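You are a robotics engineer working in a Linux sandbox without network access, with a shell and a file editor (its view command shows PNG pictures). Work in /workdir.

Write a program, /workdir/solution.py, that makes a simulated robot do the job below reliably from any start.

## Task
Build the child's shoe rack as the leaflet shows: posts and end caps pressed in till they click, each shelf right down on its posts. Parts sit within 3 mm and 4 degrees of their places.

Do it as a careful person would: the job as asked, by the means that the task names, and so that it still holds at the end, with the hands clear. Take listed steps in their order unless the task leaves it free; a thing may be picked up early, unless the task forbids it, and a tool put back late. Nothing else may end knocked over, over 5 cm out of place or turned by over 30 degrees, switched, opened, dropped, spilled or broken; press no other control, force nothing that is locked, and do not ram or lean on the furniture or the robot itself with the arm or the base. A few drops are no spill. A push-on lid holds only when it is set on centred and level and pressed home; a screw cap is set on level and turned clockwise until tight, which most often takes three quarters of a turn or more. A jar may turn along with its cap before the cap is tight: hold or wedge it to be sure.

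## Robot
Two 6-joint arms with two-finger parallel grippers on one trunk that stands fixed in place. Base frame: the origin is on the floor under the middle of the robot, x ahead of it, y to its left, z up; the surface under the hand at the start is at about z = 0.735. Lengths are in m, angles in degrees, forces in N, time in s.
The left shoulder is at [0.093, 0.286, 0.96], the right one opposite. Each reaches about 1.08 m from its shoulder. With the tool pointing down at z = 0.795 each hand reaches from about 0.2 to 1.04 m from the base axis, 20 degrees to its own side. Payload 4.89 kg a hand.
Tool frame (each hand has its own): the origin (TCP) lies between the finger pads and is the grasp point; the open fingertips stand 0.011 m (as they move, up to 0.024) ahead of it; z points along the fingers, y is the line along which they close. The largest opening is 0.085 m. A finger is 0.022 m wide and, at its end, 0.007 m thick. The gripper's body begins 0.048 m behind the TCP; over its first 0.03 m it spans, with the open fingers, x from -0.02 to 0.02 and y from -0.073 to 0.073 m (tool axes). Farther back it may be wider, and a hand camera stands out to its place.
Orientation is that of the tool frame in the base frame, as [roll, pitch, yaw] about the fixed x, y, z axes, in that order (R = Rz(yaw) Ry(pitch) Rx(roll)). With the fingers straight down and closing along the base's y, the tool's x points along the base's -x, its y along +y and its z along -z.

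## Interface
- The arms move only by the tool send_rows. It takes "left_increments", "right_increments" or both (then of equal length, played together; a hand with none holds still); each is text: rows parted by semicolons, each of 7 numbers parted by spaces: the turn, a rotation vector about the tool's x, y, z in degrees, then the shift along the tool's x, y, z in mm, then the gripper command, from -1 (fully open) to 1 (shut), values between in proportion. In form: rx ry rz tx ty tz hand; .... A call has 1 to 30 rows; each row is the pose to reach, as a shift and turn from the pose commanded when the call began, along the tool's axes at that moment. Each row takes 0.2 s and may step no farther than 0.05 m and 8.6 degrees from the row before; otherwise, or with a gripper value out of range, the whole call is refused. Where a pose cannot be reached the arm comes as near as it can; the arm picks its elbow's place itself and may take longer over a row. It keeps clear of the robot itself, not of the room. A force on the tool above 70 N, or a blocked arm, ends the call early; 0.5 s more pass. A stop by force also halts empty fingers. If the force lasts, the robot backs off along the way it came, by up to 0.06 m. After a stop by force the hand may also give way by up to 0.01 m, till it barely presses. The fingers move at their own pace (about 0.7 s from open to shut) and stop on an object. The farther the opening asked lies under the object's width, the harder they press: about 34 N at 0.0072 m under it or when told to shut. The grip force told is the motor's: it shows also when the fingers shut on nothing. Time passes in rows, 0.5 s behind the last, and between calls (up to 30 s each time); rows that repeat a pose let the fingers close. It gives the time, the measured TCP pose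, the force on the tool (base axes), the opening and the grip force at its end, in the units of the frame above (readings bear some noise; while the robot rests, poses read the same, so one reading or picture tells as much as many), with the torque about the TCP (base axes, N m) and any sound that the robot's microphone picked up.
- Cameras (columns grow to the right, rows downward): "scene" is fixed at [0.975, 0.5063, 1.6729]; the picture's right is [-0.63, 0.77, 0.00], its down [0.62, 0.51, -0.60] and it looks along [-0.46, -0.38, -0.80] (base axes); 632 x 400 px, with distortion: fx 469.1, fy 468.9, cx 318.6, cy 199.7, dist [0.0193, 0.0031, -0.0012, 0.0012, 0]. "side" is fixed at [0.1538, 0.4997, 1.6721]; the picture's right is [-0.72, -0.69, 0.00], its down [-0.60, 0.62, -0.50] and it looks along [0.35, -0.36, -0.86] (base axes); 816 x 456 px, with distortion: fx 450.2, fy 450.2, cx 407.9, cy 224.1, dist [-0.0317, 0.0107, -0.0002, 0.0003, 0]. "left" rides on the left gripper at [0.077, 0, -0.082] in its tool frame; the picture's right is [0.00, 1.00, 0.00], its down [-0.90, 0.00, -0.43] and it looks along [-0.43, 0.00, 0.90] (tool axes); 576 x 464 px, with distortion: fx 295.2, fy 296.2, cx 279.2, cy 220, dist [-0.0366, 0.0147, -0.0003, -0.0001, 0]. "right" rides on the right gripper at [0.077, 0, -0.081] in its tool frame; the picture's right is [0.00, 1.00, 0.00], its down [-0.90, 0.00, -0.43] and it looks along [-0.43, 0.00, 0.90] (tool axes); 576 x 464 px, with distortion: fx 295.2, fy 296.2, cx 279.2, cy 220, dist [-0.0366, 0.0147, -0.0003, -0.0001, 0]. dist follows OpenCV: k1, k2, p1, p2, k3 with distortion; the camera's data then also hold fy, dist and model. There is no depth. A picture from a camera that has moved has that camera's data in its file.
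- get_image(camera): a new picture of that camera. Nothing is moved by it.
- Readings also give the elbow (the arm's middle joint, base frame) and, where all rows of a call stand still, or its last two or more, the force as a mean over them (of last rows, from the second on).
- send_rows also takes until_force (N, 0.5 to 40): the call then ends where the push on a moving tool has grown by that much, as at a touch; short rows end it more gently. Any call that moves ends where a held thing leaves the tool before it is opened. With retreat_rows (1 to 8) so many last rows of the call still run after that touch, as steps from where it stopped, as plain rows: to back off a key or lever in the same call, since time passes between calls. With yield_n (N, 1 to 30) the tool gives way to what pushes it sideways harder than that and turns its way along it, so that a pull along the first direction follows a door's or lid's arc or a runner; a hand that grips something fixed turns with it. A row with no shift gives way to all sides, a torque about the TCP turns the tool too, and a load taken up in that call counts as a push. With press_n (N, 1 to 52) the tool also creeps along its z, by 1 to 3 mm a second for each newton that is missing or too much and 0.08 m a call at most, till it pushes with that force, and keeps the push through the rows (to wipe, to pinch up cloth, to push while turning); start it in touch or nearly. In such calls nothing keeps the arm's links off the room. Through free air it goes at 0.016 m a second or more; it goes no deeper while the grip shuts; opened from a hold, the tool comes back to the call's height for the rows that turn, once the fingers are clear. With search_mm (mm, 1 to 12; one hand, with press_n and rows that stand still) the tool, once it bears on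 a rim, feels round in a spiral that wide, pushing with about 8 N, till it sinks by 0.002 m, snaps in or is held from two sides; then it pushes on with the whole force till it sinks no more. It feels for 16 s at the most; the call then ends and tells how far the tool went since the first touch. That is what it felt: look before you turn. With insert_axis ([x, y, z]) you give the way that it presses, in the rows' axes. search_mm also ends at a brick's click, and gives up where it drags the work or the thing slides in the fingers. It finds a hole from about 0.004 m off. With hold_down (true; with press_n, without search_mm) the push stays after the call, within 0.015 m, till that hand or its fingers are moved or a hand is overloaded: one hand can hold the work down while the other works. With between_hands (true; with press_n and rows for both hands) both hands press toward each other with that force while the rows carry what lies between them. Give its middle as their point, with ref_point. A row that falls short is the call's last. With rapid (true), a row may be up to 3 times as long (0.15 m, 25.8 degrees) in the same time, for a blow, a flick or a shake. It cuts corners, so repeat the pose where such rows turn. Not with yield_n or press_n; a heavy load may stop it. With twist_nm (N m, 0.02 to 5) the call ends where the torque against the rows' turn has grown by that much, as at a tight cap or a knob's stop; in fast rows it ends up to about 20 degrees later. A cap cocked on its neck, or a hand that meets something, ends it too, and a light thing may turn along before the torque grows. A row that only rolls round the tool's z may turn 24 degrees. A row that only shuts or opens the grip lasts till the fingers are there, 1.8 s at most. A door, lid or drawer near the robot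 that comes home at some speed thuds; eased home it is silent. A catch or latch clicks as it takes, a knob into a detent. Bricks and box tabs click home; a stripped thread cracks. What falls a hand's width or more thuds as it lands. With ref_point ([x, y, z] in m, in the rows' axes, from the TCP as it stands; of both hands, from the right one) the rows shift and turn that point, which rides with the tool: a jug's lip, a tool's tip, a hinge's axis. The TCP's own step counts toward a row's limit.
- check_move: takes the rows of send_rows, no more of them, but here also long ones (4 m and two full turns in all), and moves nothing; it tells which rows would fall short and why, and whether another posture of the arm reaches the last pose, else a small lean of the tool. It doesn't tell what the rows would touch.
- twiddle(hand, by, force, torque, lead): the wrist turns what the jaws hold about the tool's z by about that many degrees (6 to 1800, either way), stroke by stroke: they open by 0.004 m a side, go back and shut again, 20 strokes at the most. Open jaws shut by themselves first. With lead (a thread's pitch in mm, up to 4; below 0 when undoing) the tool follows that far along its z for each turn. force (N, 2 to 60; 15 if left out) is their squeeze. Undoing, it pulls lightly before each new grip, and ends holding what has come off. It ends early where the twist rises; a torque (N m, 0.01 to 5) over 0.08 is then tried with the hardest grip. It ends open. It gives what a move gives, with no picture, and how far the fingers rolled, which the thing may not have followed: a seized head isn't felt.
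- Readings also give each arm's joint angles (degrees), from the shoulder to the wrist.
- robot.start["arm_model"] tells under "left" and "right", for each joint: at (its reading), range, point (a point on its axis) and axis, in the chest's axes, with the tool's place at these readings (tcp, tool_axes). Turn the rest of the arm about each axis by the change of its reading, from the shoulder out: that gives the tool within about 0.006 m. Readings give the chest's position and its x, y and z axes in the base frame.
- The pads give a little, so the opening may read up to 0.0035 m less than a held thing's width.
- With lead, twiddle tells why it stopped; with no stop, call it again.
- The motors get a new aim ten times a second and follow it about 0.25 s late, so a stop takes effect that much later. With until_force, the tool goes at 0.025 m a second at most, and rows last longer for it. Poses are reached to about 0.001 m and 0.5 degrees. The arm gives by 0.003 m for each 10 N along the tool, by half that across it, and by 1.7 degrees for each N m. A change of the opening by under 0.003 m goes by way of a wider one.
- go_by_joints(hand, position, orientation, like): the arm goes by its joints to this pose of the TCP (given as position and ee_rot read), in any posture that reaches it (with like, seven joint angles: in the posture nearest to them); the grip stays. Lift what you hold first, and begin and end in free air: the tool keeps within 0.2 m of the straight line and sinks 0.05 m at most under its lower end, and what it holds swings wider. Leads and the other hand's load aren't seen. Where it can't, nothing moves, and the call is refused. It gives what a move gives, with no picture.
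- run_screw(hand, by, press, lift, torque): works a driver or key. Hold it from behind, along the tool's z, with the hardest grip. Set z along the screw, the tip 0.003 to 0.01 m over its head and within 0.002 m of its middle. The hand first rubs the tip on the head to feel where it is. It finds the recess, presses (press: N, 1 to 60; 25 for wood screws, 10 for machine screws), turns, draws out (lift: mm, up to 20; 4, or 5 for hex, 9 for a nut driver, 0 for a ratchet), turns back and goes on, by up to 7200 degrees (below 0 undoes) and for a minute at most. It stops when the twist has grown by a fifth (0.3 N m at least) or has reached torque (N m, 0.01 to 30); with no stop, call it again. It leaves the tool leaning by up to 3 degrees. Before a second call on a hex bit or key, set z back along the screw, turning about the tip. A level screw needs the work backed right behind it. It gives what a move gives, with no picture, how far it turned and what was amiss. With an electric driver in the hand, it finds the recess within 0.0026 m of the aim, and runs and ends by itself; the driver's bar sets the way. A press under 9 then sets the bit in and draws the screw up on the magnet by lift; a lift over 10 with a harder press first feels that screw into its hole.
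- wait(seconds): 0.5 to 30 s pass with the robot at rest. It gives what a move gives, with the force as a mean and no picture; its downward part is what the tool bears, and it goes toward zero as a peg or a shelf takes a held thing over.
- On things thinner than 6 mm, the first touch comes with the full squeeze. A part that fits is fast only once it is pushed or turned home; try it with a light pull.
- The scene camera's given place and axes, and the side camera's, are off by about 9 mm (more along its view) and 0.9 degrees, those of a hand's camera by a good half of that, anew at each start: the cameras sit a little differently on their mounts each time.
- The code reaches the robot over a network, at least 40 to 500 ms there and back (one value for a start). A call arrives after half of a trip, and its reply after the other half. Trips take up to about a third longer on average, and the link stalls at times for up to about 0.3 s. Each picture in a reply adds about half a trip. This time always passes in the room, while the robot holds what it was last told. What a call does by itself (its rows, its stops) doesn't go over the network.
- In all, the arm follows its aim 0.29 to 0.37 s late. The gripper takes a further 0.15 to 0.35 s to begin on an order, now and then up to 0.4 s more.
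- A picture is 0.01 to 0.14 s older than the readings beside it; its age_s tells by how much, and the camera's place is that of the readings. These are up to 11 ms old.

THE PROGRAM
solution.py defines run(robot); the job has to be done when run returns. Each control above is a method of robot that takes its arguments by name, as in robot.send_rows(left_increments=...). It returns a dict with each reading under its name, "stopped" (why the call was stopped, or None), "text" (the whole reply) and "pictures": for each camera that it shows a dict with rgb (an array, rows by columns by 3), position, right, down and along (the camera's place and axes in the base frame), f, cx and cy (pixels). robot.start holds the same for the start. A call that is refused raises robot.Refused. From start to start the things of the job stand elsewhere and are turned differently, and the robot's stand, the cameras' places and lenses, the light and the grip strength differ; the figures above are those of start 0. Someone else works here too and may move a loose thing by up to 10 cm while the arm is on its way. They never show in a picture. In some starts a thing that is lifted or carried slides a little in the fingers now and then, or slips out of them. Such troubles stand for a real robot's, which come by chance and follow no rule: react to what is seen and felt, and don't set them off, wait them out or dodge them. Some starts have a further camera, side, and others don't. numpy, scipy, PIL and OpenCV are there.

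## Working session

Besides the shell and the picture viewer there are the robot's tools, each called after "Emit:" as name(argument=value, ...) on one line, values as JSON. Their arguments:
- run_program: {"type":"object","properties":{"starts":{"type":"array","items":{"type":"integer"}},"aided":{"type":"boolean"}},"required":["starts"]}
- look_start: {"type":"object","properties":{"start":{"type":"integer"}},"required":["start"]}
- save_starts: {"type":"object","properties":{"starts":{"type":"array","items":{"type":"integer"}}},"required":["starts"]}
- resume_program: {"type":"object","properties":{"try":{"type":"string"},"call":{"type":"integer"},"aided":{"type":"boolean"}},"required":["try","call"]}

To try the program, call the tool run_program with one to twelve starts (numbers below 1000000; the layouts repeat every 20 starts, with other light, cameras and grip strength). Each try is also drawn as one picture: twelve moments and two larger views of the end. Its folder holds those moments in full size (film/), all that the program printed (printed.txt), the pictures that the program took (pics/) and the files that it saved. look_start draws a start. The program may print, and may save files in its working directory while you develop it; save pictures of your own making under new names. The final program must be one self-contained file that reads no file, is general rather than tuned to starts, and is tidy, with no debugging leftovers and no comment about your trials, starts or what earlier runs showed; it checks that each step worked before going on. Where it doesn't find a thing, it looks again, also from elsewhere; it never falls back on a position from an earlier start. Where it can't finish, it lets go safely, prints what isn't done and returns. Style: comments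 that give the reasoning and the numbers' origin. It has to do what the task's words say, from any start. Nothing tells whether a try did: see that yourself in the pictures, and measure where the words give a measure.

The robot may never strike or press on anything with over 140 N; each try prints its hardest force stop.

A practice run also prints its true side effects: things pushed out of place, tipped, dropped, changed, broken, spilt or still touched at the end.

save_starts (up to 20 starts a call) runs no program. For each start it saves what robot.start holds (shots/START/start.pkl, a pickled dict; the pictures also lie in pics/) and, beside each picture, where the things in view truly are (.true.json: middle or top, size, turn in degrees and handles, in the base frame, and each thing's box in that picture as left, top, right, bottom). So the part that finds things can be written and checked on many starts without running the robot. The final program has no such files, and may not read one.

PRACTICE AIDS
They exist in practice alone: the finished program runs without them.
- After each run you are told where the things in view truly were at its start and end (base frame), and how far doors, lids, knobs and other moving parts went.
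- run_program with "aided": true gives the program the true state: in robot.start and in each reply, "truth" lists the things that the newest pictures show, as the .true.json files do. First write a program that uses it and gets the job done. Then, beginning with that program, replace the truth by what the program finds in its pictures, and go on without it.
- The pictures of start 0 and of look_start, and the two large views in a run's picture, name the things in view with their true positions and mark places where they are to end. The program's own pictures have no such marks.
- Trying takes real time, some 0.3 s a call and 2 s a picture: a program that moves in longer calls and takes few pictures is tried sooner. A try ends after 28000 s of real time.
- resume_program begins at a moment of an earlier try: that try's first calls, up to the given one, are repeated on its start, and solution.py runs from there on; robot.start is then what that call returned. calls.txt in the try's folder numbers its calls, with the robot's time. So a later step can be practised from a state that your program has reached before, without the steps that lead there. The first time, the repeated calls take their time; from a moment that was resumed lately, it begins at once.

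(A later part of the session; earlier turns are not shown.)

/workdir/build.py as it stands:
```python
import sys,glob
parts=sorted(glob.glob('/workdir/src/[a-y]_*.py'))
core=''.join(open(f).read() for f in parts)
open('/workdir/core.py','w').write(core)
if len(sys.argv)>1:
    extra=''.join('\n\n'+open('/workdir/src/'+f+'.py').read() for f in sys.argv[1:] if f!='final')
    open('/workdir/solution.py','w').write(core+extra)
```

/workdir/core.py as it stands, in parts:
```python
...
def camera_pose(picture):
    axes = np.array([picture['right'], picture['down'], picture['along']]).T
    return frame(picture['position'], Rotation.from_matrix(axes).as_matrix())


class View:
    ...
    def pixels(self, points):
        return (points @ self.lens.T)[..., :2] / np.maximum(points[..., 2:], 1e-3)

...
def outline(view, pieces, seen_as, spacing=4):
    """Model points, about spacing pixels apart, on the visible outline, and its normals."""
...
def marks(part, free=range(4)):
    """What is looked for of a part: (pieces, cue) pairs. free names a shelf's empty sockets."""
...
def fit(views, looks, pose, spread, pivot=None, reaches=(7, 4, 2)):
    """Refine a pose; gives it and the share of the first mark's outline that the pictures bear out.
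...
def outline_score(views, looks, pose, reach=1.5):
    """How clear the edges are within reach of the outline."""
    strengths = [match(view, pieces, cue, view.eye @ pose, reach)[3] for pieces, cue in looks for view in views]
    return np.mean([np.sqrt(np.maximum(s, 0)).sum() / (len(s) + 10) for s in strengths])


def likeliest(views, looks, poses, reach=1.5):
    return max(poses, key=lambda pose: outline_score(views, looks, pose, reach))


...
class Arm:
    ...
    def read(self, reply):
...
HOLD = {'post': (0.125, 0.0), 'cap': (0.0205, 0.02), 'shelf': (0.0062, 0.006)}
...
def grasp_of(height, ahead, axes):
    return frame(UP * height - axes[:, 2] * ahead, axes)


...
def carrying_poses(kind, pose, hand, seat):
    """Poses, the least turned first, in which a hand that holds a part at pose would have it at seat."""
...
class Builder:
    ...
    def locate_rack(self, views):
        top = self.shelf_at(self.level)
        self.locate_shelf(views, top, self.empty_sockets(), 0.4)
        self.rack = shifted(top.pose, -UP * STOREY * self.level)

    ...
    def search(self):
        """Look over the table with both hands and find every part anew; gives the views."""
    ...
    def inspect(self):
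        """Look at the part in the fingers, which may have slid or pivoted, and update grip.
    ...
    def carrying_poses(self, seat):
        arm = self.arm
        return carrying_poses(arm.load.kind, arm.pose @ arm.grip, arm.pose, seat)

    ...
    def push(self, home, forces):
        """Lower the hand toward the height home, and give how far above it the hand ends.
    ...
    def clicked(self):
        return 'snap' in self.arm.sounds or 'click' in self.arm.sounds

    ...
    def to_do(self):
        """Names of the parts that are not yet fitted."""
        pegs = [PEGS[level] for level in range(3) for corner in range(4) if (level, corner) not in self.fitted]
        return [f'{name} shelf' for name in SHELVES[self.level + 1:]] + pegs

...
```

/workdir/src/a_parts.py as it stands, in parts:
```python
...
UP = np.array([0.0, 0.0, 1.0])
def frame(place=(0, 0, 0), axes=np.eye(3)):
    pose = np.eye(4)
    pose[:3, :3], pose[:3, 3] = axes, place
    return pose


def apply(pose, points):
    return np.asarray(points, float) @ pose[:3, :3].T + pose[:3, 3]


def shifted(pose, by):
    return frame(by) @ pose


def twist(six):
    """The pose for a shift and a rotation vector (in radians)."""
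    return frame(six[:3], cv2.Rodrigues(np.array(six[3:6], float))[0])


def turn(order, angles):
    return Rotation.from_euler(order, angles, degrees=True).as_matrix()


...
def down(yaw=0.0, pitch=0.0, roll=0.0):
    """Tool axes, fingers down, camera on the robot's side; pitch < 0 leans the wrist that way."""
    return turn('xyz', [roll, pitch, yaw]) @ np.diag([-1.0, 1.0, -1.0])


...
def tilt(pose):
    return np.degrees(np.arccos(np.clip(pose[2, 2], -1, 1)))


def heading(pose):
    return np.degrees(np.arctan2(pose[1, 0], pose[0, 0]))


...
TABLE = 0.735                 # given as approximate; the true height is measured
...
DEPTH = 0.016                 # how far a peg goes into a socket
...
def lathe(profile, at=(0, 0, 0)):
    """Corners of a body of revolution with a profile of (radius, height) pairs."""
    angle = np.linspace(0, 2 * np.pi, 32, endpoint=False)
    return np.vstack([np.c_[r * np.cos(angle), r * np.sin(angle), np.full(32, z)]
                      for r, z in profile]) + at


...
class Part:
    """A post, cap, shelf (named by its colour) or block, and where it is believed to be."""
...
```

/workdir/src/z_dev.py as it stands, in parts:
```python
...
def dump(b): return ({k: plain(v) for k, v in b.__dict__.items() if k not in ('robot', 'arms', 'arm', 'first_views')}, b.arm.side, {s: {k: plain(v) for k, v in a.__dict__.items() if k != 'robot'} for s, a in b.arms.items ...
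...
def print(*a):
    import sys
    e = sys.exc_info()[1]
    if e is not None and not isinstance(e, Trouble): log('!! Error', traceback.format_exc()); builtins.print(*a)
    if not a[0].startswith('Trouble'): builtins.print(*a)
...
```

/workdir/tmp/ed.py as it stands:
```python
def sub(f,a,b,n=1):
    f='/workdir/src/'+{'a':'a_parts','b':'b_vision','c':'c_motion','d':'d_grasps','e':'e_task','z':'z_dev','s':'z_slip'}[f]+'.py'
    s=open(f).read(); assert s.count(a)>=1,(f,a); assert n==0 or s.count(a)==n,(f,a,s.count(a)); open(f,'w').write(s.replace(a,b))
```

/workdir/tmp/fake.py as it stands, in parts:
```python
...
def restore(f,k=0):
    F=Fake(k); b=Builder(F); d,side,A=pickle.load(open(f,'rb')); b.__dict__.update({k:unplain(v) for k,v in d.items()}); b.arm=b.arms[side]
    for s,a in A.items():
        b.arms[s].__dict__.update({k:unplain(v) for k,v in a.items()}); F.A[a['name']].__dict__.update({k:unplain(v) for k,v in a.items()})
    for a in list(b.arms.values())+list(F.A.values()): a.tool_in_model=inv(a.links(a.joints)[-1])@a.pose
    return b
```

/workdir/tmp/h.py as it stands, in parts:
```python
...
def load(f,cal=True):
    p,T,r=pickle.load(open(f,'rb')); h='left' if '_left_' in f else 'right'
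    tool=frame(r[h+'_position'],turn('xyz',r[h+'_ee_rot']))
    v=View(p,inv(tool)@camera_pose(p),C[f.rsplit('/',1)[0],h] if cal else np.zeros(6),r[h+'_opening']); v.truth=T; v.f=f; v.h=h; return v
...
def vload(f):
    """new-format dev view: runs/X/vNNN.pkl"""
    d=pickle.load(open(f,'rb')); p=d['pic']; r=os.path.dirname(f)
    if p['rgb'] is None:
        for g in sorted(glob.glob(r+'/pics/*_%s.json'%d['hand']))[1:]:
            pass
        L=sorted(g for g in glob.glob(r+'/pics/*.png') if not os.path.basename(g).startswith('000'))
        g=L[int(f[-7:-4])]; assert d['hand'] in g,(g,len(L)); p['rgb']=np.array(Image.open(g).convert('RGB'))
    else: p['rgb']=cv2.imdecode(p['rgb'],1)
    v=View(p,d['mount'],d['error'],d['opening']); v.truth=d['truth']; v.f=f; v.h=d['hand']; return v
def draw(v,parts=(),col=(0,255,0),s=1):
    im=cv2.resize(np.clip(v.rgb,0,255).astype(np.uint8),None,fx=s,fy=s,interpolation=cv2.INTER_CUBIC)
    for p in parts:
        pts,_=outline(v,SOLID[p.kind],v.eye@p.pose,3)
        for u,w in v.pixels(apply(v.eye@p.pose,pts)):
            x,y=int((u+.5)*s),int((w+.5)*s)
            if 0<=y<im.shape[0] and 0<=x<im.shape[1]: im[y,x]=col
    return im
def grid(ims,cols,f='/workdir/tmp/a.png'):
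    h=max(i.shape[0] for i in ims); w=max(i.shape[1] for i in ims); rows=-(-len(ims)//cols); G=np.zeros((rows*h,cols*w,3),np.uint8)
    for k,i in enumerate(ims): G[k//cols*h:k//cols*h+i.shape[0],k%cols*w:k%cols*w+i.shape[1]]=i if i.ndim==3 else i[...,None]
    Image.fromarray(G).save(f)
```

```bash
cd /workdir && awk '{n=substr($2,2)+0} n>=276 && n<=326' runs/020_start2/log.txt | grep -v settle | cut -c1-150; echo; awk '{n=substr($2,2)+0} n>=250 && n<=283' runs/020_start14/log.txt | grep -v settle| cut -c1-150;  awk '{n=substr($2,2)+0} n>=86 && n<=100' runs/020_start2/log.txt | grep -v settle | cut -c1-150
```

```text
 434.4 #278   held p87 0.81 d [ 3.3 -0.7 -1.3] post [ 695.  -130.2  997.8] yaw 0.0 tilt 0.8 vs truth [-3.  -0.2  0.8] tilt 2 
 437.1 #281   held p88 0.83 d [ 3.7  0.  -1.4] post [ 694.9 -130.5  998.9] yaw 0.0 tilt 0.9 vs truth [-6.1 -0.5  2.9] tilt 3 
 440.7 #285   held p89 0.86 d [ 3.8 -0.3 -1.4] post [ 695.4 -130.1  998.3] yaw 0.0 tilt 1.1 vs truth [-8.6 -1.1  3.3] tilt 3 
 442.9 #286     r [ 703.3 -129.4 1047.9] [-0.2, -0.1, 0.8] 0.0187 10 stopped in row 
 444.5 #287     r [ 703.2 -129.4 1047.9] [-0.1, -0.4, 1.3] 0.0187 13 stopped in row 
 444.5 #287   push short 19.5  MISS
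 447.0 #290   held p90 0.84 d [ 1.9  0.1 -0.7] post [ 716.4 -130.1 1020.9] yaw 0.0 tilt 0.4 vs truth [-10.6  -0.1   3.9] tilt 4 
 447.0 #290   rack p90 0.87 d [0.3 0.1 0.1] yellow [601.1  -9.7 905.3] yaw 0.3 tilt 0.0 vs truth [ 1.1 -0.7  0.3] tilt 0
 449.2 #292   held p91 0.81 d [ 1.4 -0.1 -0.5] post [ 696.8 -130.   997.3] yaw 0.1 tilt 0.2 vs truth [-11.2  -1.    4.3] tilt 5 
 451.3 #293     r [ 704.7 -129.4 1048.1] [-0.4, 0.3, 1.0] 0.0187 10 stopped in row 
 452.9 #294     r [ 704.9 -129.7 1048.1] [0.2, -0.2, 2.0] 0.0187 13 stopped in row 
 452.9 #294   push short 20.5  MISS
 455.3 #297   held p92 0.75 d [-1.4 -0.3  0.2] post [ 718.8 -130.  1020. ] yaw 0.0 tilt 1.0 vs truth [-10.2  -1.    4. ] tilt 6 
 455.3 #297   rack p92 0.85 d [ 0.2 -0.2 -0. ] yellow [601.3  -9.9 905.2] yaw 0.3 tilt 0.0 vs truth [ 1.3 -0.9  0.2] tilt 0
 458.6 #300   held p93 0.81 d [ 1.8 -0.2 -0.7] post [ 695.  -129.8  997.9] yaw 0.0 tilt 0.5 vs truth [-12.   -0.8   4.9] tilt 5 
 460.6 #301     r [ 703.9 -129.7 1047.9] [1.1, -0.1, 1.1] 0.0187 10 stopped in row 
 462.1 #302     r [ 704.1 -129.7 1047.9] [0.9, 0.6, 2.2] 0.0187 13 stopped in row 
 462.1 #302   push short 20.9  MISS
 464.6 #305   held p94 0.75 d [-0.5  0.1  0.3] post [ 718.5 -130.8 1020.3] yaw 0.0 tilt 0.2 vs truth [-11.5  -0.8   4.3] tilt 5 
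 464.6 #305   rack p94 0.84 d [-0.1  0.1 -0.1] yellow [601.2  -9.8 905.1] yaw 0.3 tilt 0.0 vs truth [ 1.2 -0.8  0.1] tilt 0
 466.7 #307   held p95 0.80 d [ 4.  -0.3 -1.4] post [ 697.  -130.7  998.8] yaw 0.0 tilt 1.6 vs truth [-14.   -1.7   5.8] tilt 5 
 472.4 #313   held p96 0.67 d [ 1.9  1.1 -0.4] post [ 698.3 -129.1  996.6] yaw 0.0 tilt 0.5 vs truth [-15.7  -0.1   5.6] tilt 6 
 476.1 #317   held p97 0.61 d [ 2.4 -1.6 -0.9] post [ 697.7 -131.4  997.9] yaw -0.0 tilt 0.9 vs truth [-17.3  -1.4   5.9] tilt 7 
 480.8 #319   push short -12.1  
 482.2 #320     r [ 711.  -130.  1012.6] [0.3, 0.3, 0.0] 0.0366 None  thud
 493.8 #326   PRESS short -42.6 
 493.8 #326 !! fit_peg: a post stands -43 mm proud and has not clicked (pic 97, share 0.61)

 417.9 #252   held p82 0.81 d [ 3.1  0.4 -1.2] post [697.2 169.2 997.7] yaw 0.1 tilt 0.8 vs truth [-9.8  1.2  4.7] tilt 3 
 420.7 #255   held p83 0.77 d [ 4.1  0.3 -1.7] post [696.8 169.8 999.1] yaw 0.1 tilt 0.8 vs truth [-12.2   1.8   6.1] tilt 4 
 422.8 #256     l [ 705.7  168.6 1047.9] [-0.3, 0.4, 1.0] 0.0187 10 stopped in row 
 424.6 #257     l [ 705.   168.9 1048. ] [-0.5, 0.5, 1.9] 0.0187 13 stopped in row 
 424.6 #257   push short 21.1  MISS
 427.2 #260   held p84 0.78 d [-1.2 -0.1  0.5] post [ 720.6  170.2 1021.8] yaw 0.1 tilt 0.3 vs truth [-11.4   1.2   5.8] tilt 5 
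 427.2 #260   rack p84 0.84 d [-0.1  0.1  0. ] yellow [605.2  47.6 905.8] yaw 0.6 tilt 0.0 vs truth [ 0.2 -0.4  0.8] tilt 0
 429.5 #262   held p85 0.70 d [ 4.2  0.5 -2. ] post [ 696.3  170.5 1000.5] yaw 0.1 tilt 0.7 vs truth [-14.7   1.5   7.5] tilt 5 SLID
 436.7 #269   held p86 0.60 d [ 5.5  0.7 -3.4] post [ 696.9  170.4 1002.4] yaw 0.0 tilt 1.3 vs truth [-17.1   2.4   9.4] tilt 3 SLID
 439.5 #272   held p87 0.50 d [ 4.5 -0.1 -6.7] post [ 697.1  169.3 1002.4] yaw 0.1 tilt 2.0 vs truth [-18.9   1.3   9.4] tilt 1 SLID
 443.1 #273     l [ 712.5  168.  1020.7] [-0.7, 0.8, 0.6] 0.0187 10 stopped in row 
 444.8 #274     l [ 712.4  167.4 1020.6] [0.2, -0.2, 1.4] 0.0187 13 stopped in row 
 446.5 #275     l [ 712.4  167.4 1020.5] [-0.9, -0.7, 3.0] 0.0187 16 stopped in row 
 448.4 #276     l [ 712.2  167.4 1020.5] [-0.8, -0.2, 2.7] 0.0187 19 stopped in row 
 448.4 #276   push short 2.7  
 449.9 #277     l [ 711.1  168.1 1019.6] [-0.3, -0.8, -0.4] 0.0356 None  thud
 461.9 #283   PRESS short -42.7 
 461.9 #283 !! fit_peg: a post stands -43 mm proud and has not clicked (pic 87, share 0.50)
 130.1 #86   held p32 0.72 d [ 3.2 -0.   0.1] post [ 505.5 -130.   852.2] yaw -0.0 tilt 1.1 vs truth [-1.5  0.  -0.8] tilt 2 
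 131.7 #88   held p33 0.70 d [ 3.7 -0.5 -0.7] post [ 505.  -129.3  852.8] yaw -0.0 tilt 1.4 vs truth [-3.  -0.3 -0.2] tilt 3 
 134.3 #91   held p34 0.69 d [-2.2  0.2 -0.1] post [ 508.9 -129.1  852.8] yaw -0.0 tilt 0.8 vs truth [-2.1 -0.1 -0.2] tilt 4 
 136.6 #92     r [ 508.6 -130.   904.2] [0.3, -1.2, 1.2] 0.0188 10 stopped in row 
 138.0 #93     r [ 508.7 -129.8  904.2] [0.5, -0.1, 1.3] 0.0188 13 stopped in row 
 138.0 #93   push short 16.2  MISS
 140.3 #96   held p35 0.86 d [-4.3  0.5  0.9] post [ 530.2 -128.7  876.3] yaw -0.0 tilt 1.7 vs truth [ 0.2  0.3 -0.7] tilt 3 
 140.3 #96   rack p35 0.93 d [-0.   0.1 -0.1] blue [603.6  -8.5 760.5] yaw -0.1 tilt 0.0 vs truth [ 1.6 -0.5 -0.5] tilt 0
 142.6 #98   held p36 1.00 d [ 2.9  0.1 -0.1] post [ 505.7 -129.9  851.1] yaw -0.0 tilt 1.4 vs truth [-1.3  0.1 -0.9] tilt 1 
 144.2 #100   held p37 0.88 d [-5.5 -0.1  0.7] post [ 510.5 -129.4  852.6] yaw -0.1 tilt 1.8 vs truth [ 2.5  0.6 -1.4] tilt 3 
```

```bash
cd /workdir && cat > tmp/t17.py <<'E'
from h import *
import re
D=[]
for log in sorted(glob.glob('runs/01[789]_*/log.txt')+glob.glob('runs/020_*/log.txt')):
    run=os.path.dirname(log); seq=0; miss=0
    for line in open(log):
        if '== ' in line: seq=0; miss=0
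        if 'MISS' in line: miss+=1
        m=re.search(r'held p(\d+) .* post ',line)
        if m:
            d=pickle.load(open(run+'/v%03d.pkl'%int(m[1]),'rb')); tool=camera_pose(d['pic'])@inv(d['mount'])
            P=[(apply(inv(tool),t['centre']),t['tilt']) for t in d['truth'] if 'steel' in t['name']]
            c,t=min(P,key=lambda p:norm(p[0]-(0,0,.055)))
            D.append(dict(run=run,k=int(m[1]),seq=seq,miss=miss,c=c,tilt=t,lean=180-tilt(tool),hand=d['hand'])); seq+=1
pickle.dump(D,open('tmp/held.pkl','wb'))
print(len(D))
C=np.array([d['c'] for d in D if d['miss']==0 and d['lean']<12])*1e3
print(np.percentile(C,[0,1,10,50,90,99,100],axis=0))
for d in D:
    if abs(d['c'][0])>.0025 or abs(d['c'][2]-.055)>.003: print(d['run'][5:],d['k'],d['seq'],d['miss'],d['c']*1e3,d['tilt'],round(d['lean'],1))
E
tmp/r tmp/t17.py
```

```text
308
[[-1.98 -0.91 51.3 ]
 [-1.77 -0.86 51.64]
 [-0.61 -0.57 53.15]
 [ 0.66 -0.05 54.91]
 [ 2.16  0.45 56.35]
 [ 3.04  0.8  64.49]
 [ 3.64  0.9  66.39]]
018_start0 66 1 0 [ 2.51 -0.64 54.56] 0 0.8
019_start1 27 1 0 [ 0.84 -0.39 51.74] 0 0.2
019_start1 72 1 0 [-0.73  0.79 58.15] 1 1.0
019_start10 37 0 0 [ 1.84 -0.62 51.88] 1 0.4
019_start10 38 1 0 [ 1.42  0.52 51.64] 0 0.2
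019_start10 39 2 0 [ 1.5   0.65 51.64] 0 0.6
019_start12 33 2 0 [ 2.79  0.36 55.66] 0 0.2
019_start13 21 0 0 [-0.33 -0.02 59.16] 0 0.3
019_start13 22 1 0 [-0.5   0.3  59.64] 2 1.9
019_start13 23 2 0 [ 0.12 -0.01 59.18] 3 3.4
019_start13 24 3 1 [ 0.09 -0.04 59.45] 3 3.4
019_start13 25 4 1 [ 0.37  0.15 59.81] 1 1.3
019_start13 26 5 1 [-0.29 -0.18 59.32] 1 1.4
019_start13 40 1 0 [ 3.14  0.25 55.33] 0 0.8
019_start13 41 2 0 [ 2.86 -0.05 55.62] 0 0.1
019_start13 80 0 0 [ 0.35 -0.54 51.3 ] 1 0.2
019_start13 81 1 0 [ 0.61 -0.69 51.87] 1 1.3
019_start13 82 2 0 [ 0.89  0.2  51.64] 1 1.4
019_start14 31 0 0 [ 1.22 -0.41 58.36] 0 0.0
019_start14 32 1 0 [ 1.6  -0.24 58.07] 0 0.4
019_start14 33 2 0 [ 1.56 -0.77 58.15] 0 0.4
019_start4 29 0 0 [ 1.27 -0.26 66.03] 0 0.2
019_start4 30 1 0 [ 1.13  0.37 66.39] 2 1.7
019_start4 31 2 0 [ 1.12 -0.22 66.25] 0 0.4
020_start10 57 0 0 [ 2.69  0.08 53.58] 0 0.3
020_start10 62 1 0 [ 2.72 -0.34 53.11] 0 0.5
020_start14 87 7 1 [ 2.96  0.64 48.91] 1 7.6
020_start2 45 0 0 [-0.44  0.03 58.19] 1 0.4
020_start2 129 0 0 [ 2.85 -0.06 54.18] 0 0.1
020_start3 52 0 0 [ 3.01  0.01 55.29] 0 0.2
020_start3 87 1 0 [ 2.76  0.11 52.99] 0 0.1
020_start4 29 0 0 [ 0.65 -0.63 63.93] 1 0.1
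020_start4 30 1 0 [ 0.57 -0.54 63.07] 1 1.0
020_start4 135 0 0 [ 3.52  0.26 54.7 ] 0 0.1
020_start4 136 1 0 [ 3.64  0.45 54.41] 0 0.1
```

```bash
cd /workdir && cat > tmp/t18.py <<'E'
from h import *
D=pickle.load(open('tmp/held.pkl','rb'))
ims=[]
for run,k in [('020_start2',86),('020_start2',87),('020_start2',31),('020_start2',32),('020_start14',80),('020_start14',81),('019_start13',22),('019_start13',23),('019_start12',85),('019_start4',30),('020_start10',57),('020_start10',58)]:
    d=[d for d in D if d['run'].endswith(run) and d['k']==k][0]; v=vload('runs/%s/v%03d.pkl'%(run,k))
    p=Part('post',v.tool@frame(d['c']+(0,0,.07),down()))
    u,w=v.pixels(apply(v.eye@p.pose,(0,0,0))).astype(int); im=draw(v,[],s=4)
    for a,b in v.pixels(apply(v.eye@p.pose,lathe([(.0095,.0015)])))[::2]: im[int(b*4+2),int(a*4+2)]=(0,255,0)
    ims.append(im[(w-35)*4:(w+45)*4,(u-35)*4:(u+35)*4])
grid(ims,6)
E
tmp/r tmp/t18.py
```

```text
Traceback (most recent call last):
  File "<string>", line 2, in <module>
    import sys; sys.path.insert(0,'/workdir/tmp'); sys.argv=sys.argv[1:]; exec(open(sys.argv[0]).read())
                                                                          ~~~~^^^^^^^^^^^^^^^^^^^^^^^^^^
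  File "<string>", line 5, in <module>
  File "/workdir/tmp/h.py", line 19, in vload
    g=L[int(f[-7:-4])]; assert d['hand'] in g,(g,len(L)); p['rgb']=np.array(Image.open(g).convert('RGB'))
                               ^^^^^^^^^^^^^^
AssertionError: ('runs/020_start2/pics/212_left.png', 362)
```

View /workdir/tmp/a.png

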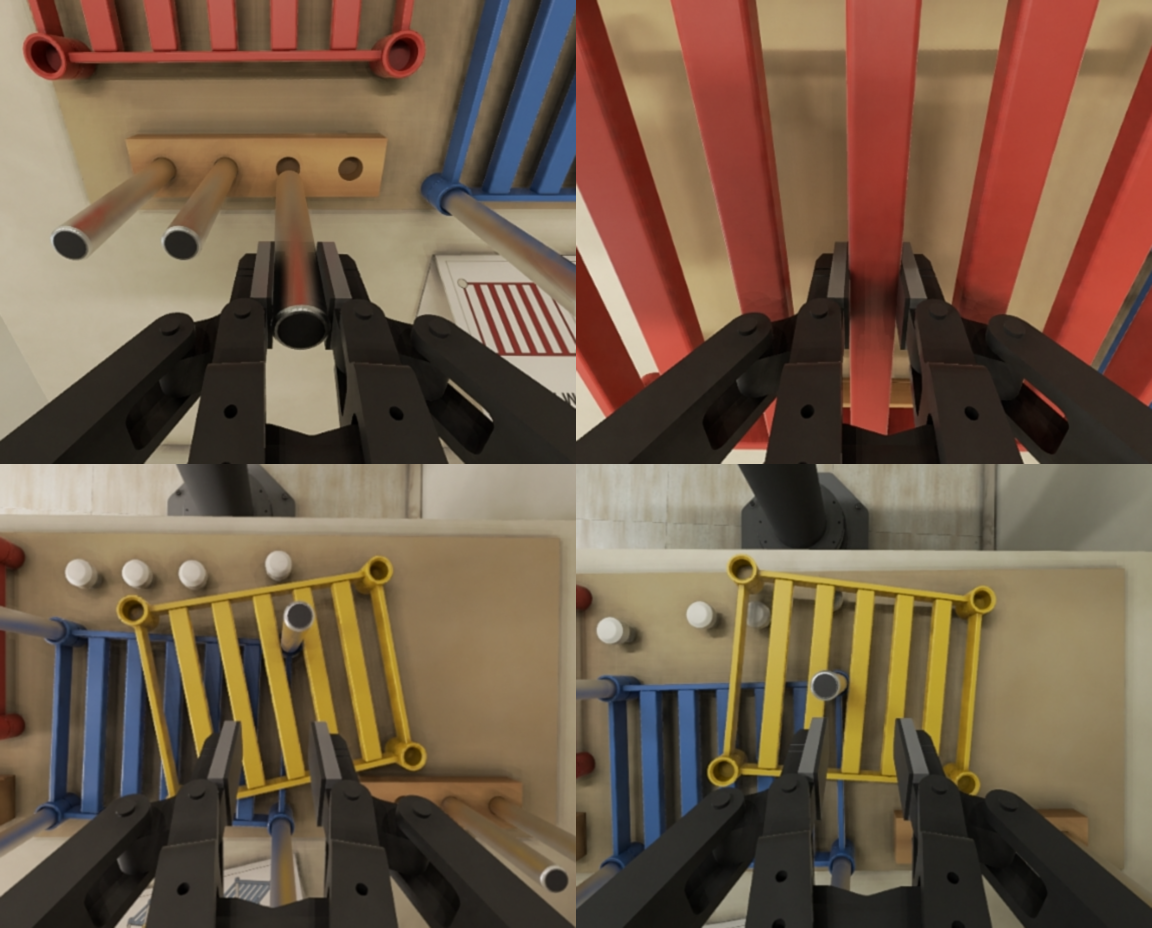

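```bash
cd /workdir && ls runs/020_start2/pics | grep png | sed -n '1,12p;86,92p' | tr '\n' ' '; ls runs/020_start2/v*.pkl | wc -l; python3 -c "
import pickle
for k in (0,1,2,86): print(pickle.load(open('runs/020_start2/v%03d.pkl'%k,'rb'))['n'])"
```

```text
000_left.png 000_right.png 000_scene.png 000_side.png 006_left.png 008_left.png 011_left.png 013_left.png 016_left.png 018_left.png 021_left.png 023_left.png 191_right.png 193_right.png 197_left.png 199_left.png 210_left.png 212_left.png 214_left.png 362
5
7
9
272
```

```bash
cd /workdir && python3 - <<'E'
s=open('tmp/h.py').read()
i=s.index("        for g in sorted(glob.glob(r+'/pics/*_%s.json'"); j=s.index("    else: p['rgb']=cv2.imdecode")
s=s[:i]+"        p['rgb']=np.array(Image.open(r+'/pics/%03d_%s.png'%(d['n']+1,d['hand'])).convert('RGB'))\n"+s[j:]
open('tmp/h.py','w').write(s)
E
ls runs/020_start2/pics | grep -c png; ls runs/020_start2/pics | grep 27[0-9]; tmp/r tmp/t18.py
```

```text
366
270_left.json
270_left.png
272_left.json
272_left.png
278_left.json
278_left.pngTraceback (most recent call last):
  File "<string>", line 2, in <module>
    import sys; sys.path.insert(0,'/workdir/tmp'); sys.argv=sys.argv[1:]; exec(open(sys.argv[0]).read())
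                                                                          ~~~~^^^^^^^^^^^^^^^^^^^^^^^^^^
  File "<string>", line 5, in <module>
  File "/workdir/tmp/h.py", line 16, in vload
    p['rgb']=np.array(Image.open(r+'/pics/%03d_%s.png'%(d['n']+1,d['hand'])).convert('RGB'))
                      ~~~~~~~~~~^^^^^^^^^^^^^^^^^^^^^^^^^^^^^^^^^^^^^^^^^^^^
    fp = builtins.open(filename, "rb")
FileNotFoundError: [Errno 2] No such file or directory: 'runs/020_start2/pics/273_right.png'
```

```bash
cd /workdir && python3 - <<'E'
s=open('tmp/h.py').read()
i=s.index("        p['rgb']=np.array(Image.open(r+"); j=s.index("    else: p['rgb']=cv2.imdecode")
s=s[:i]+"        L=sorted(glob.glob(r+'/pics/*.png'),key=lambda g:int(os.path.basename(g).split('_')[0])); L=[g for g in L if not os.path.basename(g).startswith('000')]\n        g=L[int(os.path.basename(f)[1:-4])]; assert d['hand'] in g,(g,len(L)); p['rgb']=np.array(Image.open(g).convert('RGB'))\n"+s[j:]
open('tmp/h.py','w').write(s)
E
tmp/r tmp/t18.py
```

```text
(no output)
```

View /workdir/tmp/a.png

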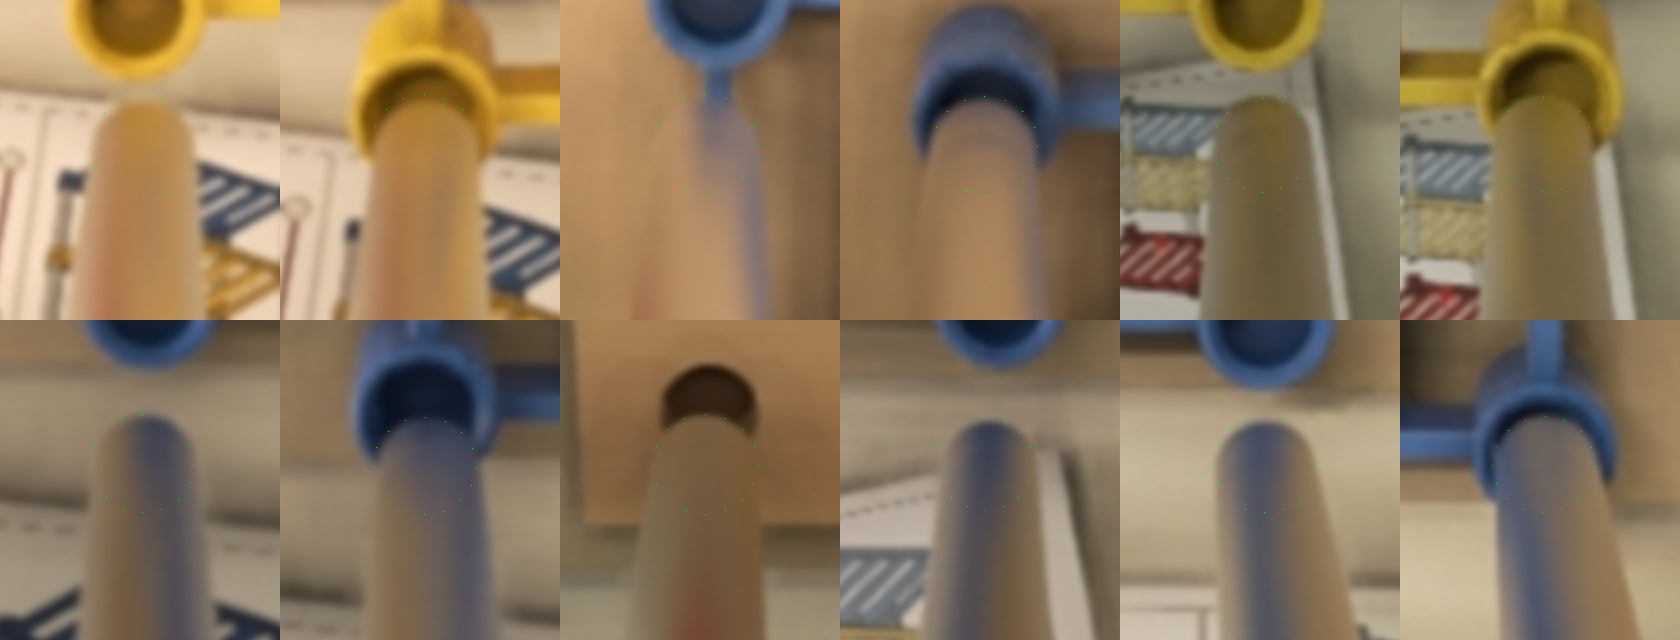

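```bash
cd /workdir && cat > tmp/t19.py <<'E'
from h import *
D=pickle.load(open('tmp/held.pkl','rb'))
V={}
def insp(v,grip,play,reaches):
    part=Part('post',None); looks=marks(part)
    pose=likeliest([v],looks,[shifted(v.tool@frame((0,a/1000,0))@grip,-UP*s/1000) for a in range(-4,5) for s in range(-5,17)])
    return pose,looks
res={}
VAR={'A':((.001,.001,.003,.001,.001,.001),(4,3,2),(4,3,2)),'B':((.001,.001,.003,.001,.001,.001),(4,3,2),(2,2)),'C':((.001,.001,.003,.1,.1,.001),(4,3,2),(2,2)),'D':((.001,.001,.003,.3,.3,.001),(3,2),(2,2))}
G={}
for d in D:
    if d['seq']>2 or d['lean']>12: continue
    v=vload(d['run']+'/v%03d.pkl'%d['k']); old=d['run'][5:8]<'020'
    if old and d['seq']==0: continue
    first=d['seq']==old
    if not first and d['seq']!=old+1: continue
    for n,(play,r1,r2) in VAR.items():
        if first: G[n]=inv(grasp_of(*HOLD['post'],down()))
        if n=='A' or not first: p0,looks=insp(v,G[n],play,r1)
        pose,sh=fit([v],looks,p0,play,v.tool,r1 if first else r2); g=inv(v.tool)@pose
        ch=(g-G[n])[0,3]; G[n]=g
        res.setdefault((n,first),[]).append([*(apply(g,UP*.07)-d['c'])*1e3,sh,ch*1e3,d['k']])
for k,r in sorted(res.items()):
    r=np.array(r); print(k,len(r),'x',np.percentile(r[:,0],[0,5,50,95,100]),'z',np.percentile(r[:,2],[0,5,50,95,100]),'share',np.percentile(r[:,3],[0,5,50]),'dfoot',np.percentile(r[:,4],[0,5,50,95,100]))
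E
tmp/r tmp/t19.py
```

```text
('A', False) 101 x [-2.86 -1.41 -0.43  0.6   1.05] z [-2.08 -1.47  0.07  1.32  1.79] share [0.49 0.56 0.74] dfoot [-0.85 -0.44  0.12  0.58  1.06]
('A', True) 105 x [-2.35 -1.66 -0.47  0.49  1.19] z [-1.59 -1.03  0.03  1.29  1.64] share [0.44 0.54 0.75] dfoot [-1.99 -1.25  0.08  1.8   3.09]
('B', False) 101 x [-3.05 -1.5  -0.46  0.62  1.03] z [-2.08 -1.49  0.06  1.2   2.29] share [0.41 0.56 0.74] dfoot [-0.99 -0.6   0.15  0.65  0.93]
('B', True) 105 x [-2.35 -1.66 -0.47  0.49  1.19] z [-1.59 -1.03  0.03  1.29  1.64] share [0.44 0.54 0.75] dfoot [-1.99 -1.25  0.08  1.8   3.09]
('C', False) 101 x [-2.87 -1.53 -0.42  0.57  0.84] z [-1.87 -1.23  0.11  1.07  1.87] share [0.48 0.57 0.78] dfoot [-0.55 -0.19  0.16  0.6   0.78]
('C', True) 105 x [-2.3  -1.69 -0.5   0.48  0.91] z [-1.45 -0.89  0.07  1.28  1.63] share [0.52 0.61 0.77] dfoot [-2.38 -1.5   0.11  1.89  3.09]
('D', False) 101 x [-2.26 -1.48 -0.56  0.4   0.77] z [-1.53 -1.    0.31  1.35  2.37] share [0.56 0.62 0.85] dfoot [-0.32 -0.11  0.15  0.5   1.03]
('D', True) 105 x [-2.17 -1.66 -0.61  0.35  0.95] z [-1.49 -0.77  0.12  1.44  1.97] share [0.5  0.63 0.85] dfoot [-2.31 -1.54  0.27  1.98  2.66]
```

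```bash
cd /workdir && cat > tmp/e3.py <<'E'
from ed import sub
sub('c',"""# Degrees kept from the ends of each joint's range; the third joint is fixed. The arm's model is
# good to 0.006, and an elbow bent by 25 degrees stays 0.02 short of the full reach.
JOINT_SPARE = np.array([6, 6, 0, 23, 6, 6, 6])
""","""# Degrees kept from the two ends of each joint's range; the third joint is fixed. The arm's model
# is good to 0.006, and an elbow bent by 25 degrees stays 0.02 short of the full reach.
JOINT_SPARE = np.array([(6, 6, 0, 23, 6, 6, 6), (-6, -6, 0, -6, -6, -6, -6)])
""")
sub('c',"""        low, high = self.model['range'].T
        low, high = np.minimum(low + JOINT_SPARE, self.joints - 1), np.maximum(high - JOINT_SPARE, self.joints + 1)
""","""        low, high = self.model['range'].T + JOINT_SPARE
        low, high = np.minimum(low, self.joints - 1), np.maximum(high, self.joints + 1)
""")
sub('e',"""        if part.kind == 'post':
            pose = likeliest([view], looks, [view.tool @ twist([0, 0, 0, 0, angle, 0]) @ inv(view.tool) @ pose
                                             for angle in np.radians(sorted(range(-8, 9), key=abs))])
        part.pose, share = fit([view], looks, pose, PLAY[part.kind], view.tool, (4, 3, 2))
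        if share < 0.4:""","""        part.pose, share = fit([view], looks, pose, PLAY[part.kind], view.tool, (reach, reach, 2))
        if share < 0.35:""")
sub('e',"def inspect(self):","def inspect(self, reach):")
sub('e',"which may have slid or pivoted,","which may have slid,")
sub('e',"self.locate_rack([self.inspect()])","self.locate_rack([self.inspect(3)])")
sub('e',"""                self.inspect()
""","""                self.inspect(2)   # a wider search could take the socket's rim for the post's foot
""")
sub('e',"""# The pads centre it in y; it slides along z and pivots about y.
PLAY = {'post': (0.001, 0.001, 0.003, 0.3, 1.5, 0.001),""","""# The flat pads centre it in y and hardly let it turn; it slides along z.
PLAY = {'post': (0.001, 0.001, 0.003, 0.3, 0.3, 0.001),""")
sub('e',"""            if self.push(self.carrying_poses(seat_now())[0][2, 3], (10, 13, 16, 19)) < DEPTH / 3 or self.clicked():
""","""            if abs(self.push(self.carrying_poses(seat_now())[0][2, 3], (10, 13, 16, 19))) < DEPTH / 3 or self.clicked():
""")
sub('e',"""            self.troubles = self.troubles + (not sure) if self.to_do() == before else 0
""","""            self.setbacks = self.setbacks + 1 if self.to_do() == before else 0
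""")
sub('e',"self.troubles = 0                     # since a part was last fitted","self.setbacks = 0                     # steps since a part was last fitted")
sub('e',"self.troubles","self.setbacks",0)
sub('e',"PATIENCE = 12                 # troubles in a row, with no part fitted, before giving up","PATIENCE = 14                 # steps in a row, with no part fitted, before giving up")
E
tmp/r tmp/e3.py; python3 build.py; cat > tmp/t20.py <<'E'
from h import *
ims=[]
for run,k in (('020_start4',6),('020_start14',6),('020_start12',7),('020_start3',16)):
    v=vload('runs/%s/v%03d.pkl'%(run,k)); ims.append(draw(v))
    print([t for t in v.truth if 'eaflet' in t['name']])
ims+= [np.array(Image.open('shots/%d/pics/000_scene.png'%k).convert('RGB'))[:,40:616] for k in (4,14)]
grid(ims,3)
E
tmp/r tmp/t20.py
```

```text
[]
[]
[]
[]
```

View /workdir/tmp/a.png

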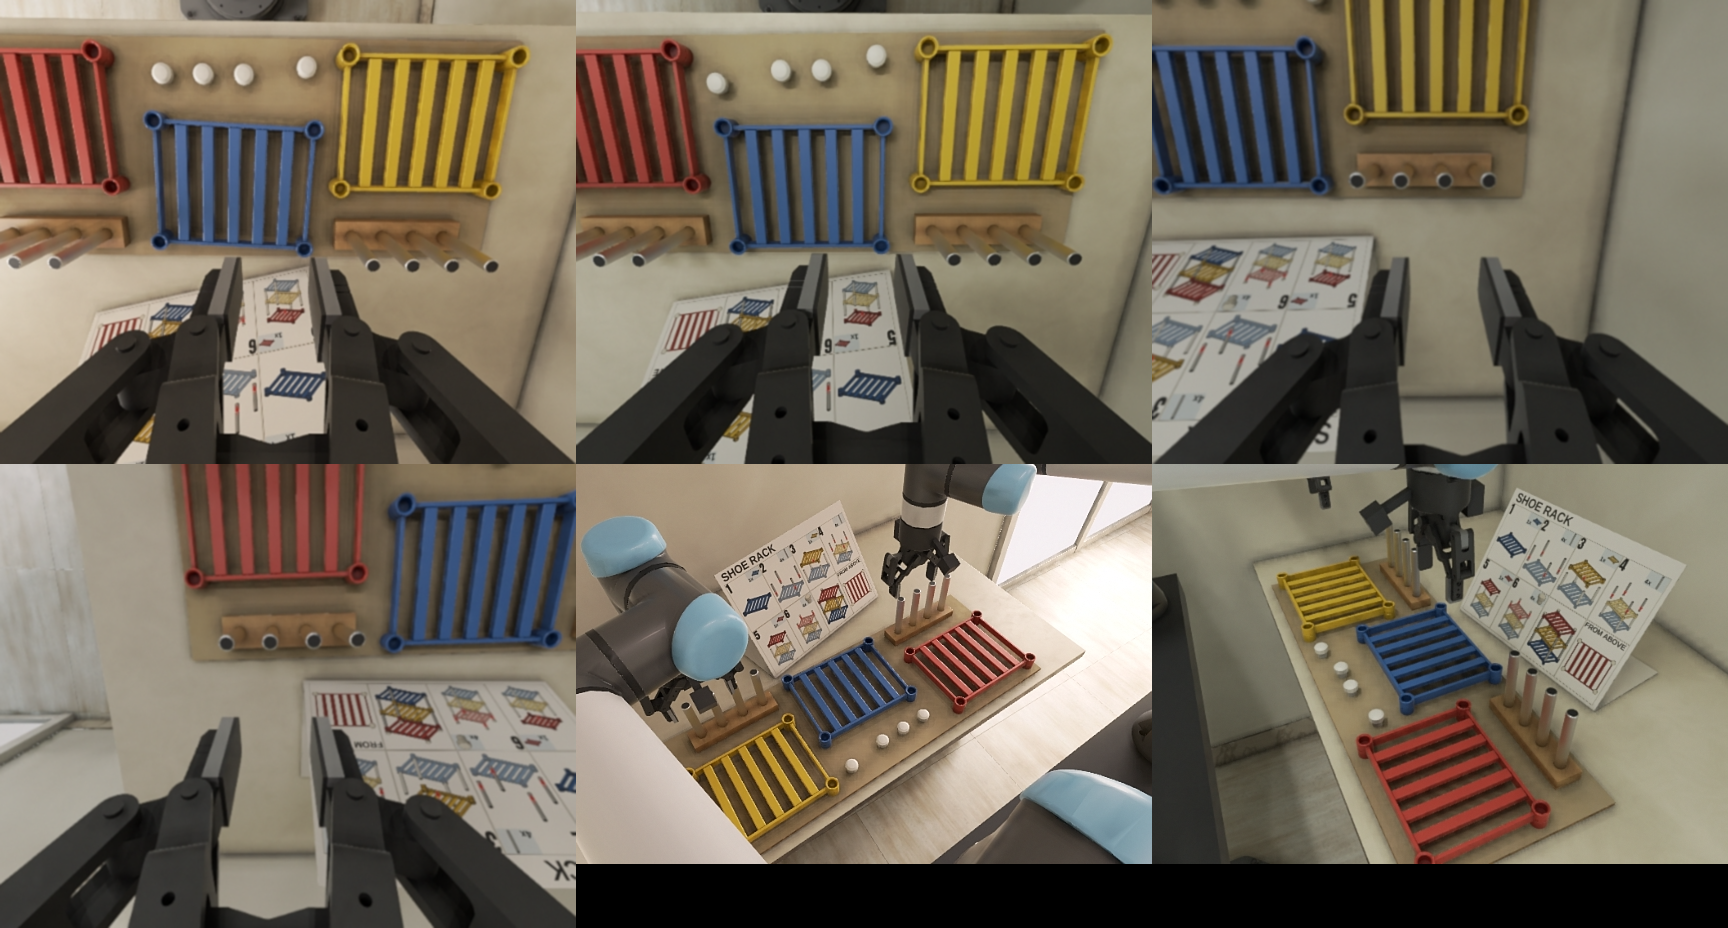

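```bash
cd /workdir && cat > tmp/t21.py <<'E'
from fake import *
def leaf(k):
    for f in glob.glob('shots/%d/pics/*.true.json'%k):
        J=json.load(open(f)); J=J if isinstance(J,list) else J.get('things',J)
        for t in J:
            if 'eaflet' in t['name'] or 'instruc' in t['name'] or 'card' in t['name']: return t
print(leaf(4))
for run in ('020_start4','020_start14','020_start12','020_start3','020_start2','020_start10'):
    k=int(run.split('start')[1]); t=leaf(k); b=restore(sorted(glob.glob('runs/%s/s0[0-9]*.pkl'%run))[1])
    ks=list(range(6,10))+list(range(15,19)); V=[vload('runs/%s/v%03d.pkl'%(run,i)) for i in ks]
    P=frame((*t['centre'][:2],TABLE),turn('z',(t['yaw']+180)%180-90))
    def card(x0,lean,L,w=.21):
        a=np.radians(lean); return [np.array([(x0+s*L*np.sin(a),y,.002+s*L*np.cos(a)) for s in (0,1) for y in (-w,w)])]
    best=max((outline_score(V,[(card(x0,lean,L),'any')],P,1.5),x0,lean,L) for x0 in np.arange(-.1,-.088,.002) for lean in range(22,38,2) for L in (.285,.295,.305))
    print(run,apply(inv(b.layout),t['centre']),heading(inv(b.layout)@P),best)
E
tmp/r tmp/t21.py
```

```text
NoneTraceback (most recent call last):
  File "<string>", line 2, in <module>
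    import sys; sys.path.insert(0,'/workdir/tmp'); sys.argv=sys.argv[1:]; exec(open(sys.argv[0]).read())
                                                                          ~~~~^^^^^^^^^^^^^^^^^^^^^^^^^^
  File "<string>", line 11, in <module>
TypeError: 'NoneType' object is not subscriptable
```

```bash
cd /workdir && ls shots/4 shots/4/pics; python3 -c "
import json,glob
for f in glob.glob('shots/4/pics/*.true.json')[:4]:
    J=json.load(open(f)); print(type(J), list(J)[:6] if isinstance(J,dict) else '', str(J)[:300])
    L=J if isinstance(J,list) else [v for v in J.values() if isinstance(v,list)][0]
    print({t['name'] for t in L})
"
```

```text
shots/4:
pics
start.pkl

shots/4/pics:
000_left.json
000_left.png
000_left.true.json
000_right.json
000_right.png
000_right.true.json
000_scene.json
000_scene.png
000_scene.true.json
000_side.json
000_side.png
000_side.true.json
<class 'dict'> ['time_s', 'things'] {'time_s': 0.0, 'things': [{'name': 'blue rack shelf', 'centre': [0.594, 0.053, 0.761], 'size': [0.27, 0.22, 0.036], 'yaw': 87.0, 'tilt': 0, 'foot_top_z': [0.743, 0.779], 'box': [321, 158, 474, 305]}, {'name': 'yellow rack shelf', 'centre': [0.497, 0.345, 0.761], 'size': [0.27, 0.22, 0.036], 'yaw': 
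{'yellow rack shelf', 'red rack shelf', 'steel post', 'beige work board', 'end cap', 'blue rack shelf'}
<class 'dict'> ['time_s', 'things'] {'time_s': 0.0, 'things': [{'name': 'blue rack shelf', 'centre': [0.594, 0.053, 0.761], 'size': [0.27, 0.22, 0.036], 'yaw': 87.0, 'tilt': 0, 'foot_top_z': [0.743, 0.779], 'box': [245, 173, 381, 285]}, {'name': 'yellow rack shelf', 'centre': [0.497, 0.345, 0.761], 'size': [0.27, 0.22, 0.036], 'yaw': 
{'yellow rack shelf', 'red rack shelf', 'steel post', 'beige work board', 'end cap', 'blue rack shelf'}
<class 'dict'> ['time_s', 'things'] {'time_s': 0.0, 'things': [{'name': 'blue rack shelf', 'centre': [0.594, 0.053, 0.761], 'size': [0.27, 0.22, 0.036], 'yaw': 87.0, 'tilt': 0, 'foot_top_z': [0.743, 0.779], 'box': [278, 78, 520, 257]}, {'name': 'yellow rack shelf', 'centre': [0.497, 0.345, 0.761], 'size': [0.27, 0.22, 0.036], 'yaw': -
{'yellow rack shelf', 'red rack shelf', 'steel post', 'beige work board', 'end cap', 'blue rack shelf'}
<class 'dict'> ['time_s', 'things'] {'time_s': 0.0, 'things': [{'name': 'blue rack shelf', 'centre': [0.594, 0.053, 0.761], 'size': [0.27, 0.22, 0.036], 'yaw': 87.0, 'tilt': 0, 'foot_top_z': [0.743, 0.779], 'box': [-26, 121, 164, 270]}, {'name': 'yellow rack shelf', 'centre': [0.497, 0.345, 0.761], 'size': [0.27, 0.22, 0.036], 'yaw': 
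{'yellow rack shelf', 'red rack shelf', 'steel post', 'beige work board', 'end cap', 'blue rack shelf'}
```

```bash
cd /workdir && python3 -c "
import json,glob,collections
N=collections.defaultdict(dict)
for f in glob.glob('shots/*/pics/*.true.json'):
    for t in json.load(open(f))['things']: N[t['name']][int(f.split('/')[1])]=t
for n,v in N.items(): print(n,sorted(v))
n=[n for n in N if not any(w in n for w in ('shelf','post','cap','board'))]
for m in n[:2]:
  for k,t in sorted(N[m].items()): print(k,t['centre'],t['size'],t['yaw'])
"
```

```text
blue rack shelf [0, 1, 2, 3, 4, 5, 6, 7, 8, 9, 10, 11, 12, 13, 14, 15, 16, 17, 18, 19]
yellow rack shelf [0, 1, 2, 3, 4, 5, 6, 7, 8, 9, 10, 11, 12, 13, 14, 15, 16, 17, 18, 19]
red rack shelf [0, 1, 2, 3, 4, 5, 6, 7, 8, 9, 10, 11, 12, 13, 14, 15, 16, 17, 18, 19]
steel post [0, 1, 2, 3, 4, 5, 6, 7, 8, 9, 10, 11, 12, 13, 14, 15, 16, 17, 18, 19]
end cap [0, 1, 2, 3, 4, 5, 6, 7, 8, 9, 10, 11, 12, 13, 14, 15, 16, 17, 18, 19]
post block [0, 1, 2, 3, 5, 6, 7, 8, 10, 11, 12, 13, 14, 15, 16, 18, 19]
beige work board [4, 17]
rack leaflet [9]
9 [0.785, -0.032, 0.868] [0.42, 0.193, 0.265] -103.0
```

```bash
cd /workdir && cat > tmp/t21.py <<'E'
from fake import *
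def card(x0=-.096,lean=28,L=.297,w=.21):
    a=np.radians(lean); return [np.array([(x0+s*L*np.sin(a),y,.002+s*L*np.cos(a)) for s in (0,1) for y in (-w,w)])]
ims=[]
for run in ('018_start9','020_start4','020_start14','020_start12','020_start3','020_start2'):
    b=restore(sorted(glob.glob('runs/%s/s0[0-9]*.pkl'%run))[1]); k1=int(re.search(r'found p(\d+)',open('runs/%s/log.txt'%run).read())[1]) if (re:=__import__('re')) else 0
    V=[vload('runs/%s/v%03d.pkl'%(run,i)) for i in list(range(6,10))+list(range(k1-3,k1+1))]
    t=time.time(); P=likeliest(V,[(card(),'any')],[b.layout@frame((.283,-.03,0),turn('z',y)) for y in np.arange(-18,18.1,1.5)],4)
    best=max((outline_score(V,[(card(x0,lean,L),'any')],P,2),x0,lean,L) for x0 in np.arange(-.104,-.086,.003) for lean in range(20,38,2) for L in (.28,.297))
    P2,sh=fit(V,[(card(*best[1:]),'any')],P,(.005,.005,.001,.01,.01,1))
    print(run,heading(inv(b.layout)@P),best,(inv(b.layout)@P2)[:3,3]*1e3,heading(inv(b.layout)@P2),sh,time.time()-t)
    v=V[1]; im=draw(v)
    for u,w in v.pixels(apply(v.eye@P2,outline(v,card(*best[1:]),v.eye@P2)[0])).astype(int): cv2.circle(im,(int(u),int(w)),1,(0,255,0),-1)
    ims.append(im[130:,:400])
grid(ims,3)
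E
tmp/r tmp/t21.py
```

```text
018_start9 -13.500000000000004 (np.float64(0.26228699924349996), np.float64(-0.09799999999999999), 36, 0.28) [284.24 -26.78   2.53] -13.585034034174285 0.8387755102040816 0.6956448554992676
020_start4 14.999999999999998 (np.float64(0.2131136107570275), np.float64(-0.09799999999999999), 26, 0.297) [284.85 -34.87  -1.47] 14.154342677190577 0.6042296072507553 0.7536234855651855
020_start14 8.999999999999998 (np.float64(0.26891524820022644), np.float64(-0.09799999999999999), 34, 0.28) [281.46 -29.11   2.66] 8.983610924536919 0.6605960264900662 0.6937351226806641
020_start12 -6.467189777650323e-19 (np.float64(0.22987050784143434), np.float64(-0.08899999999999998), 24, 0.28) [284.82 -32.41   0.57] 1.3679634093352302 0.6643478260869565 0.6997442245483398
020_start3 4.5 (np.float64(0.20104413044731712), np.float64(-0.09499999999999999), 36, 0.28) [280.19 -28.76   0.21] 3.8001265097602293 0.3315696649029982 0.6873440742492676
020_start2 -5.480018232522311e-18 (np.float64(0.13180356440586877), np.float64(-0.09199999999999998), 32, 0.28) [288.84 -33.39  -0.74] -3.077902522806213 0.2939958592132505 0.6733384132385254
```

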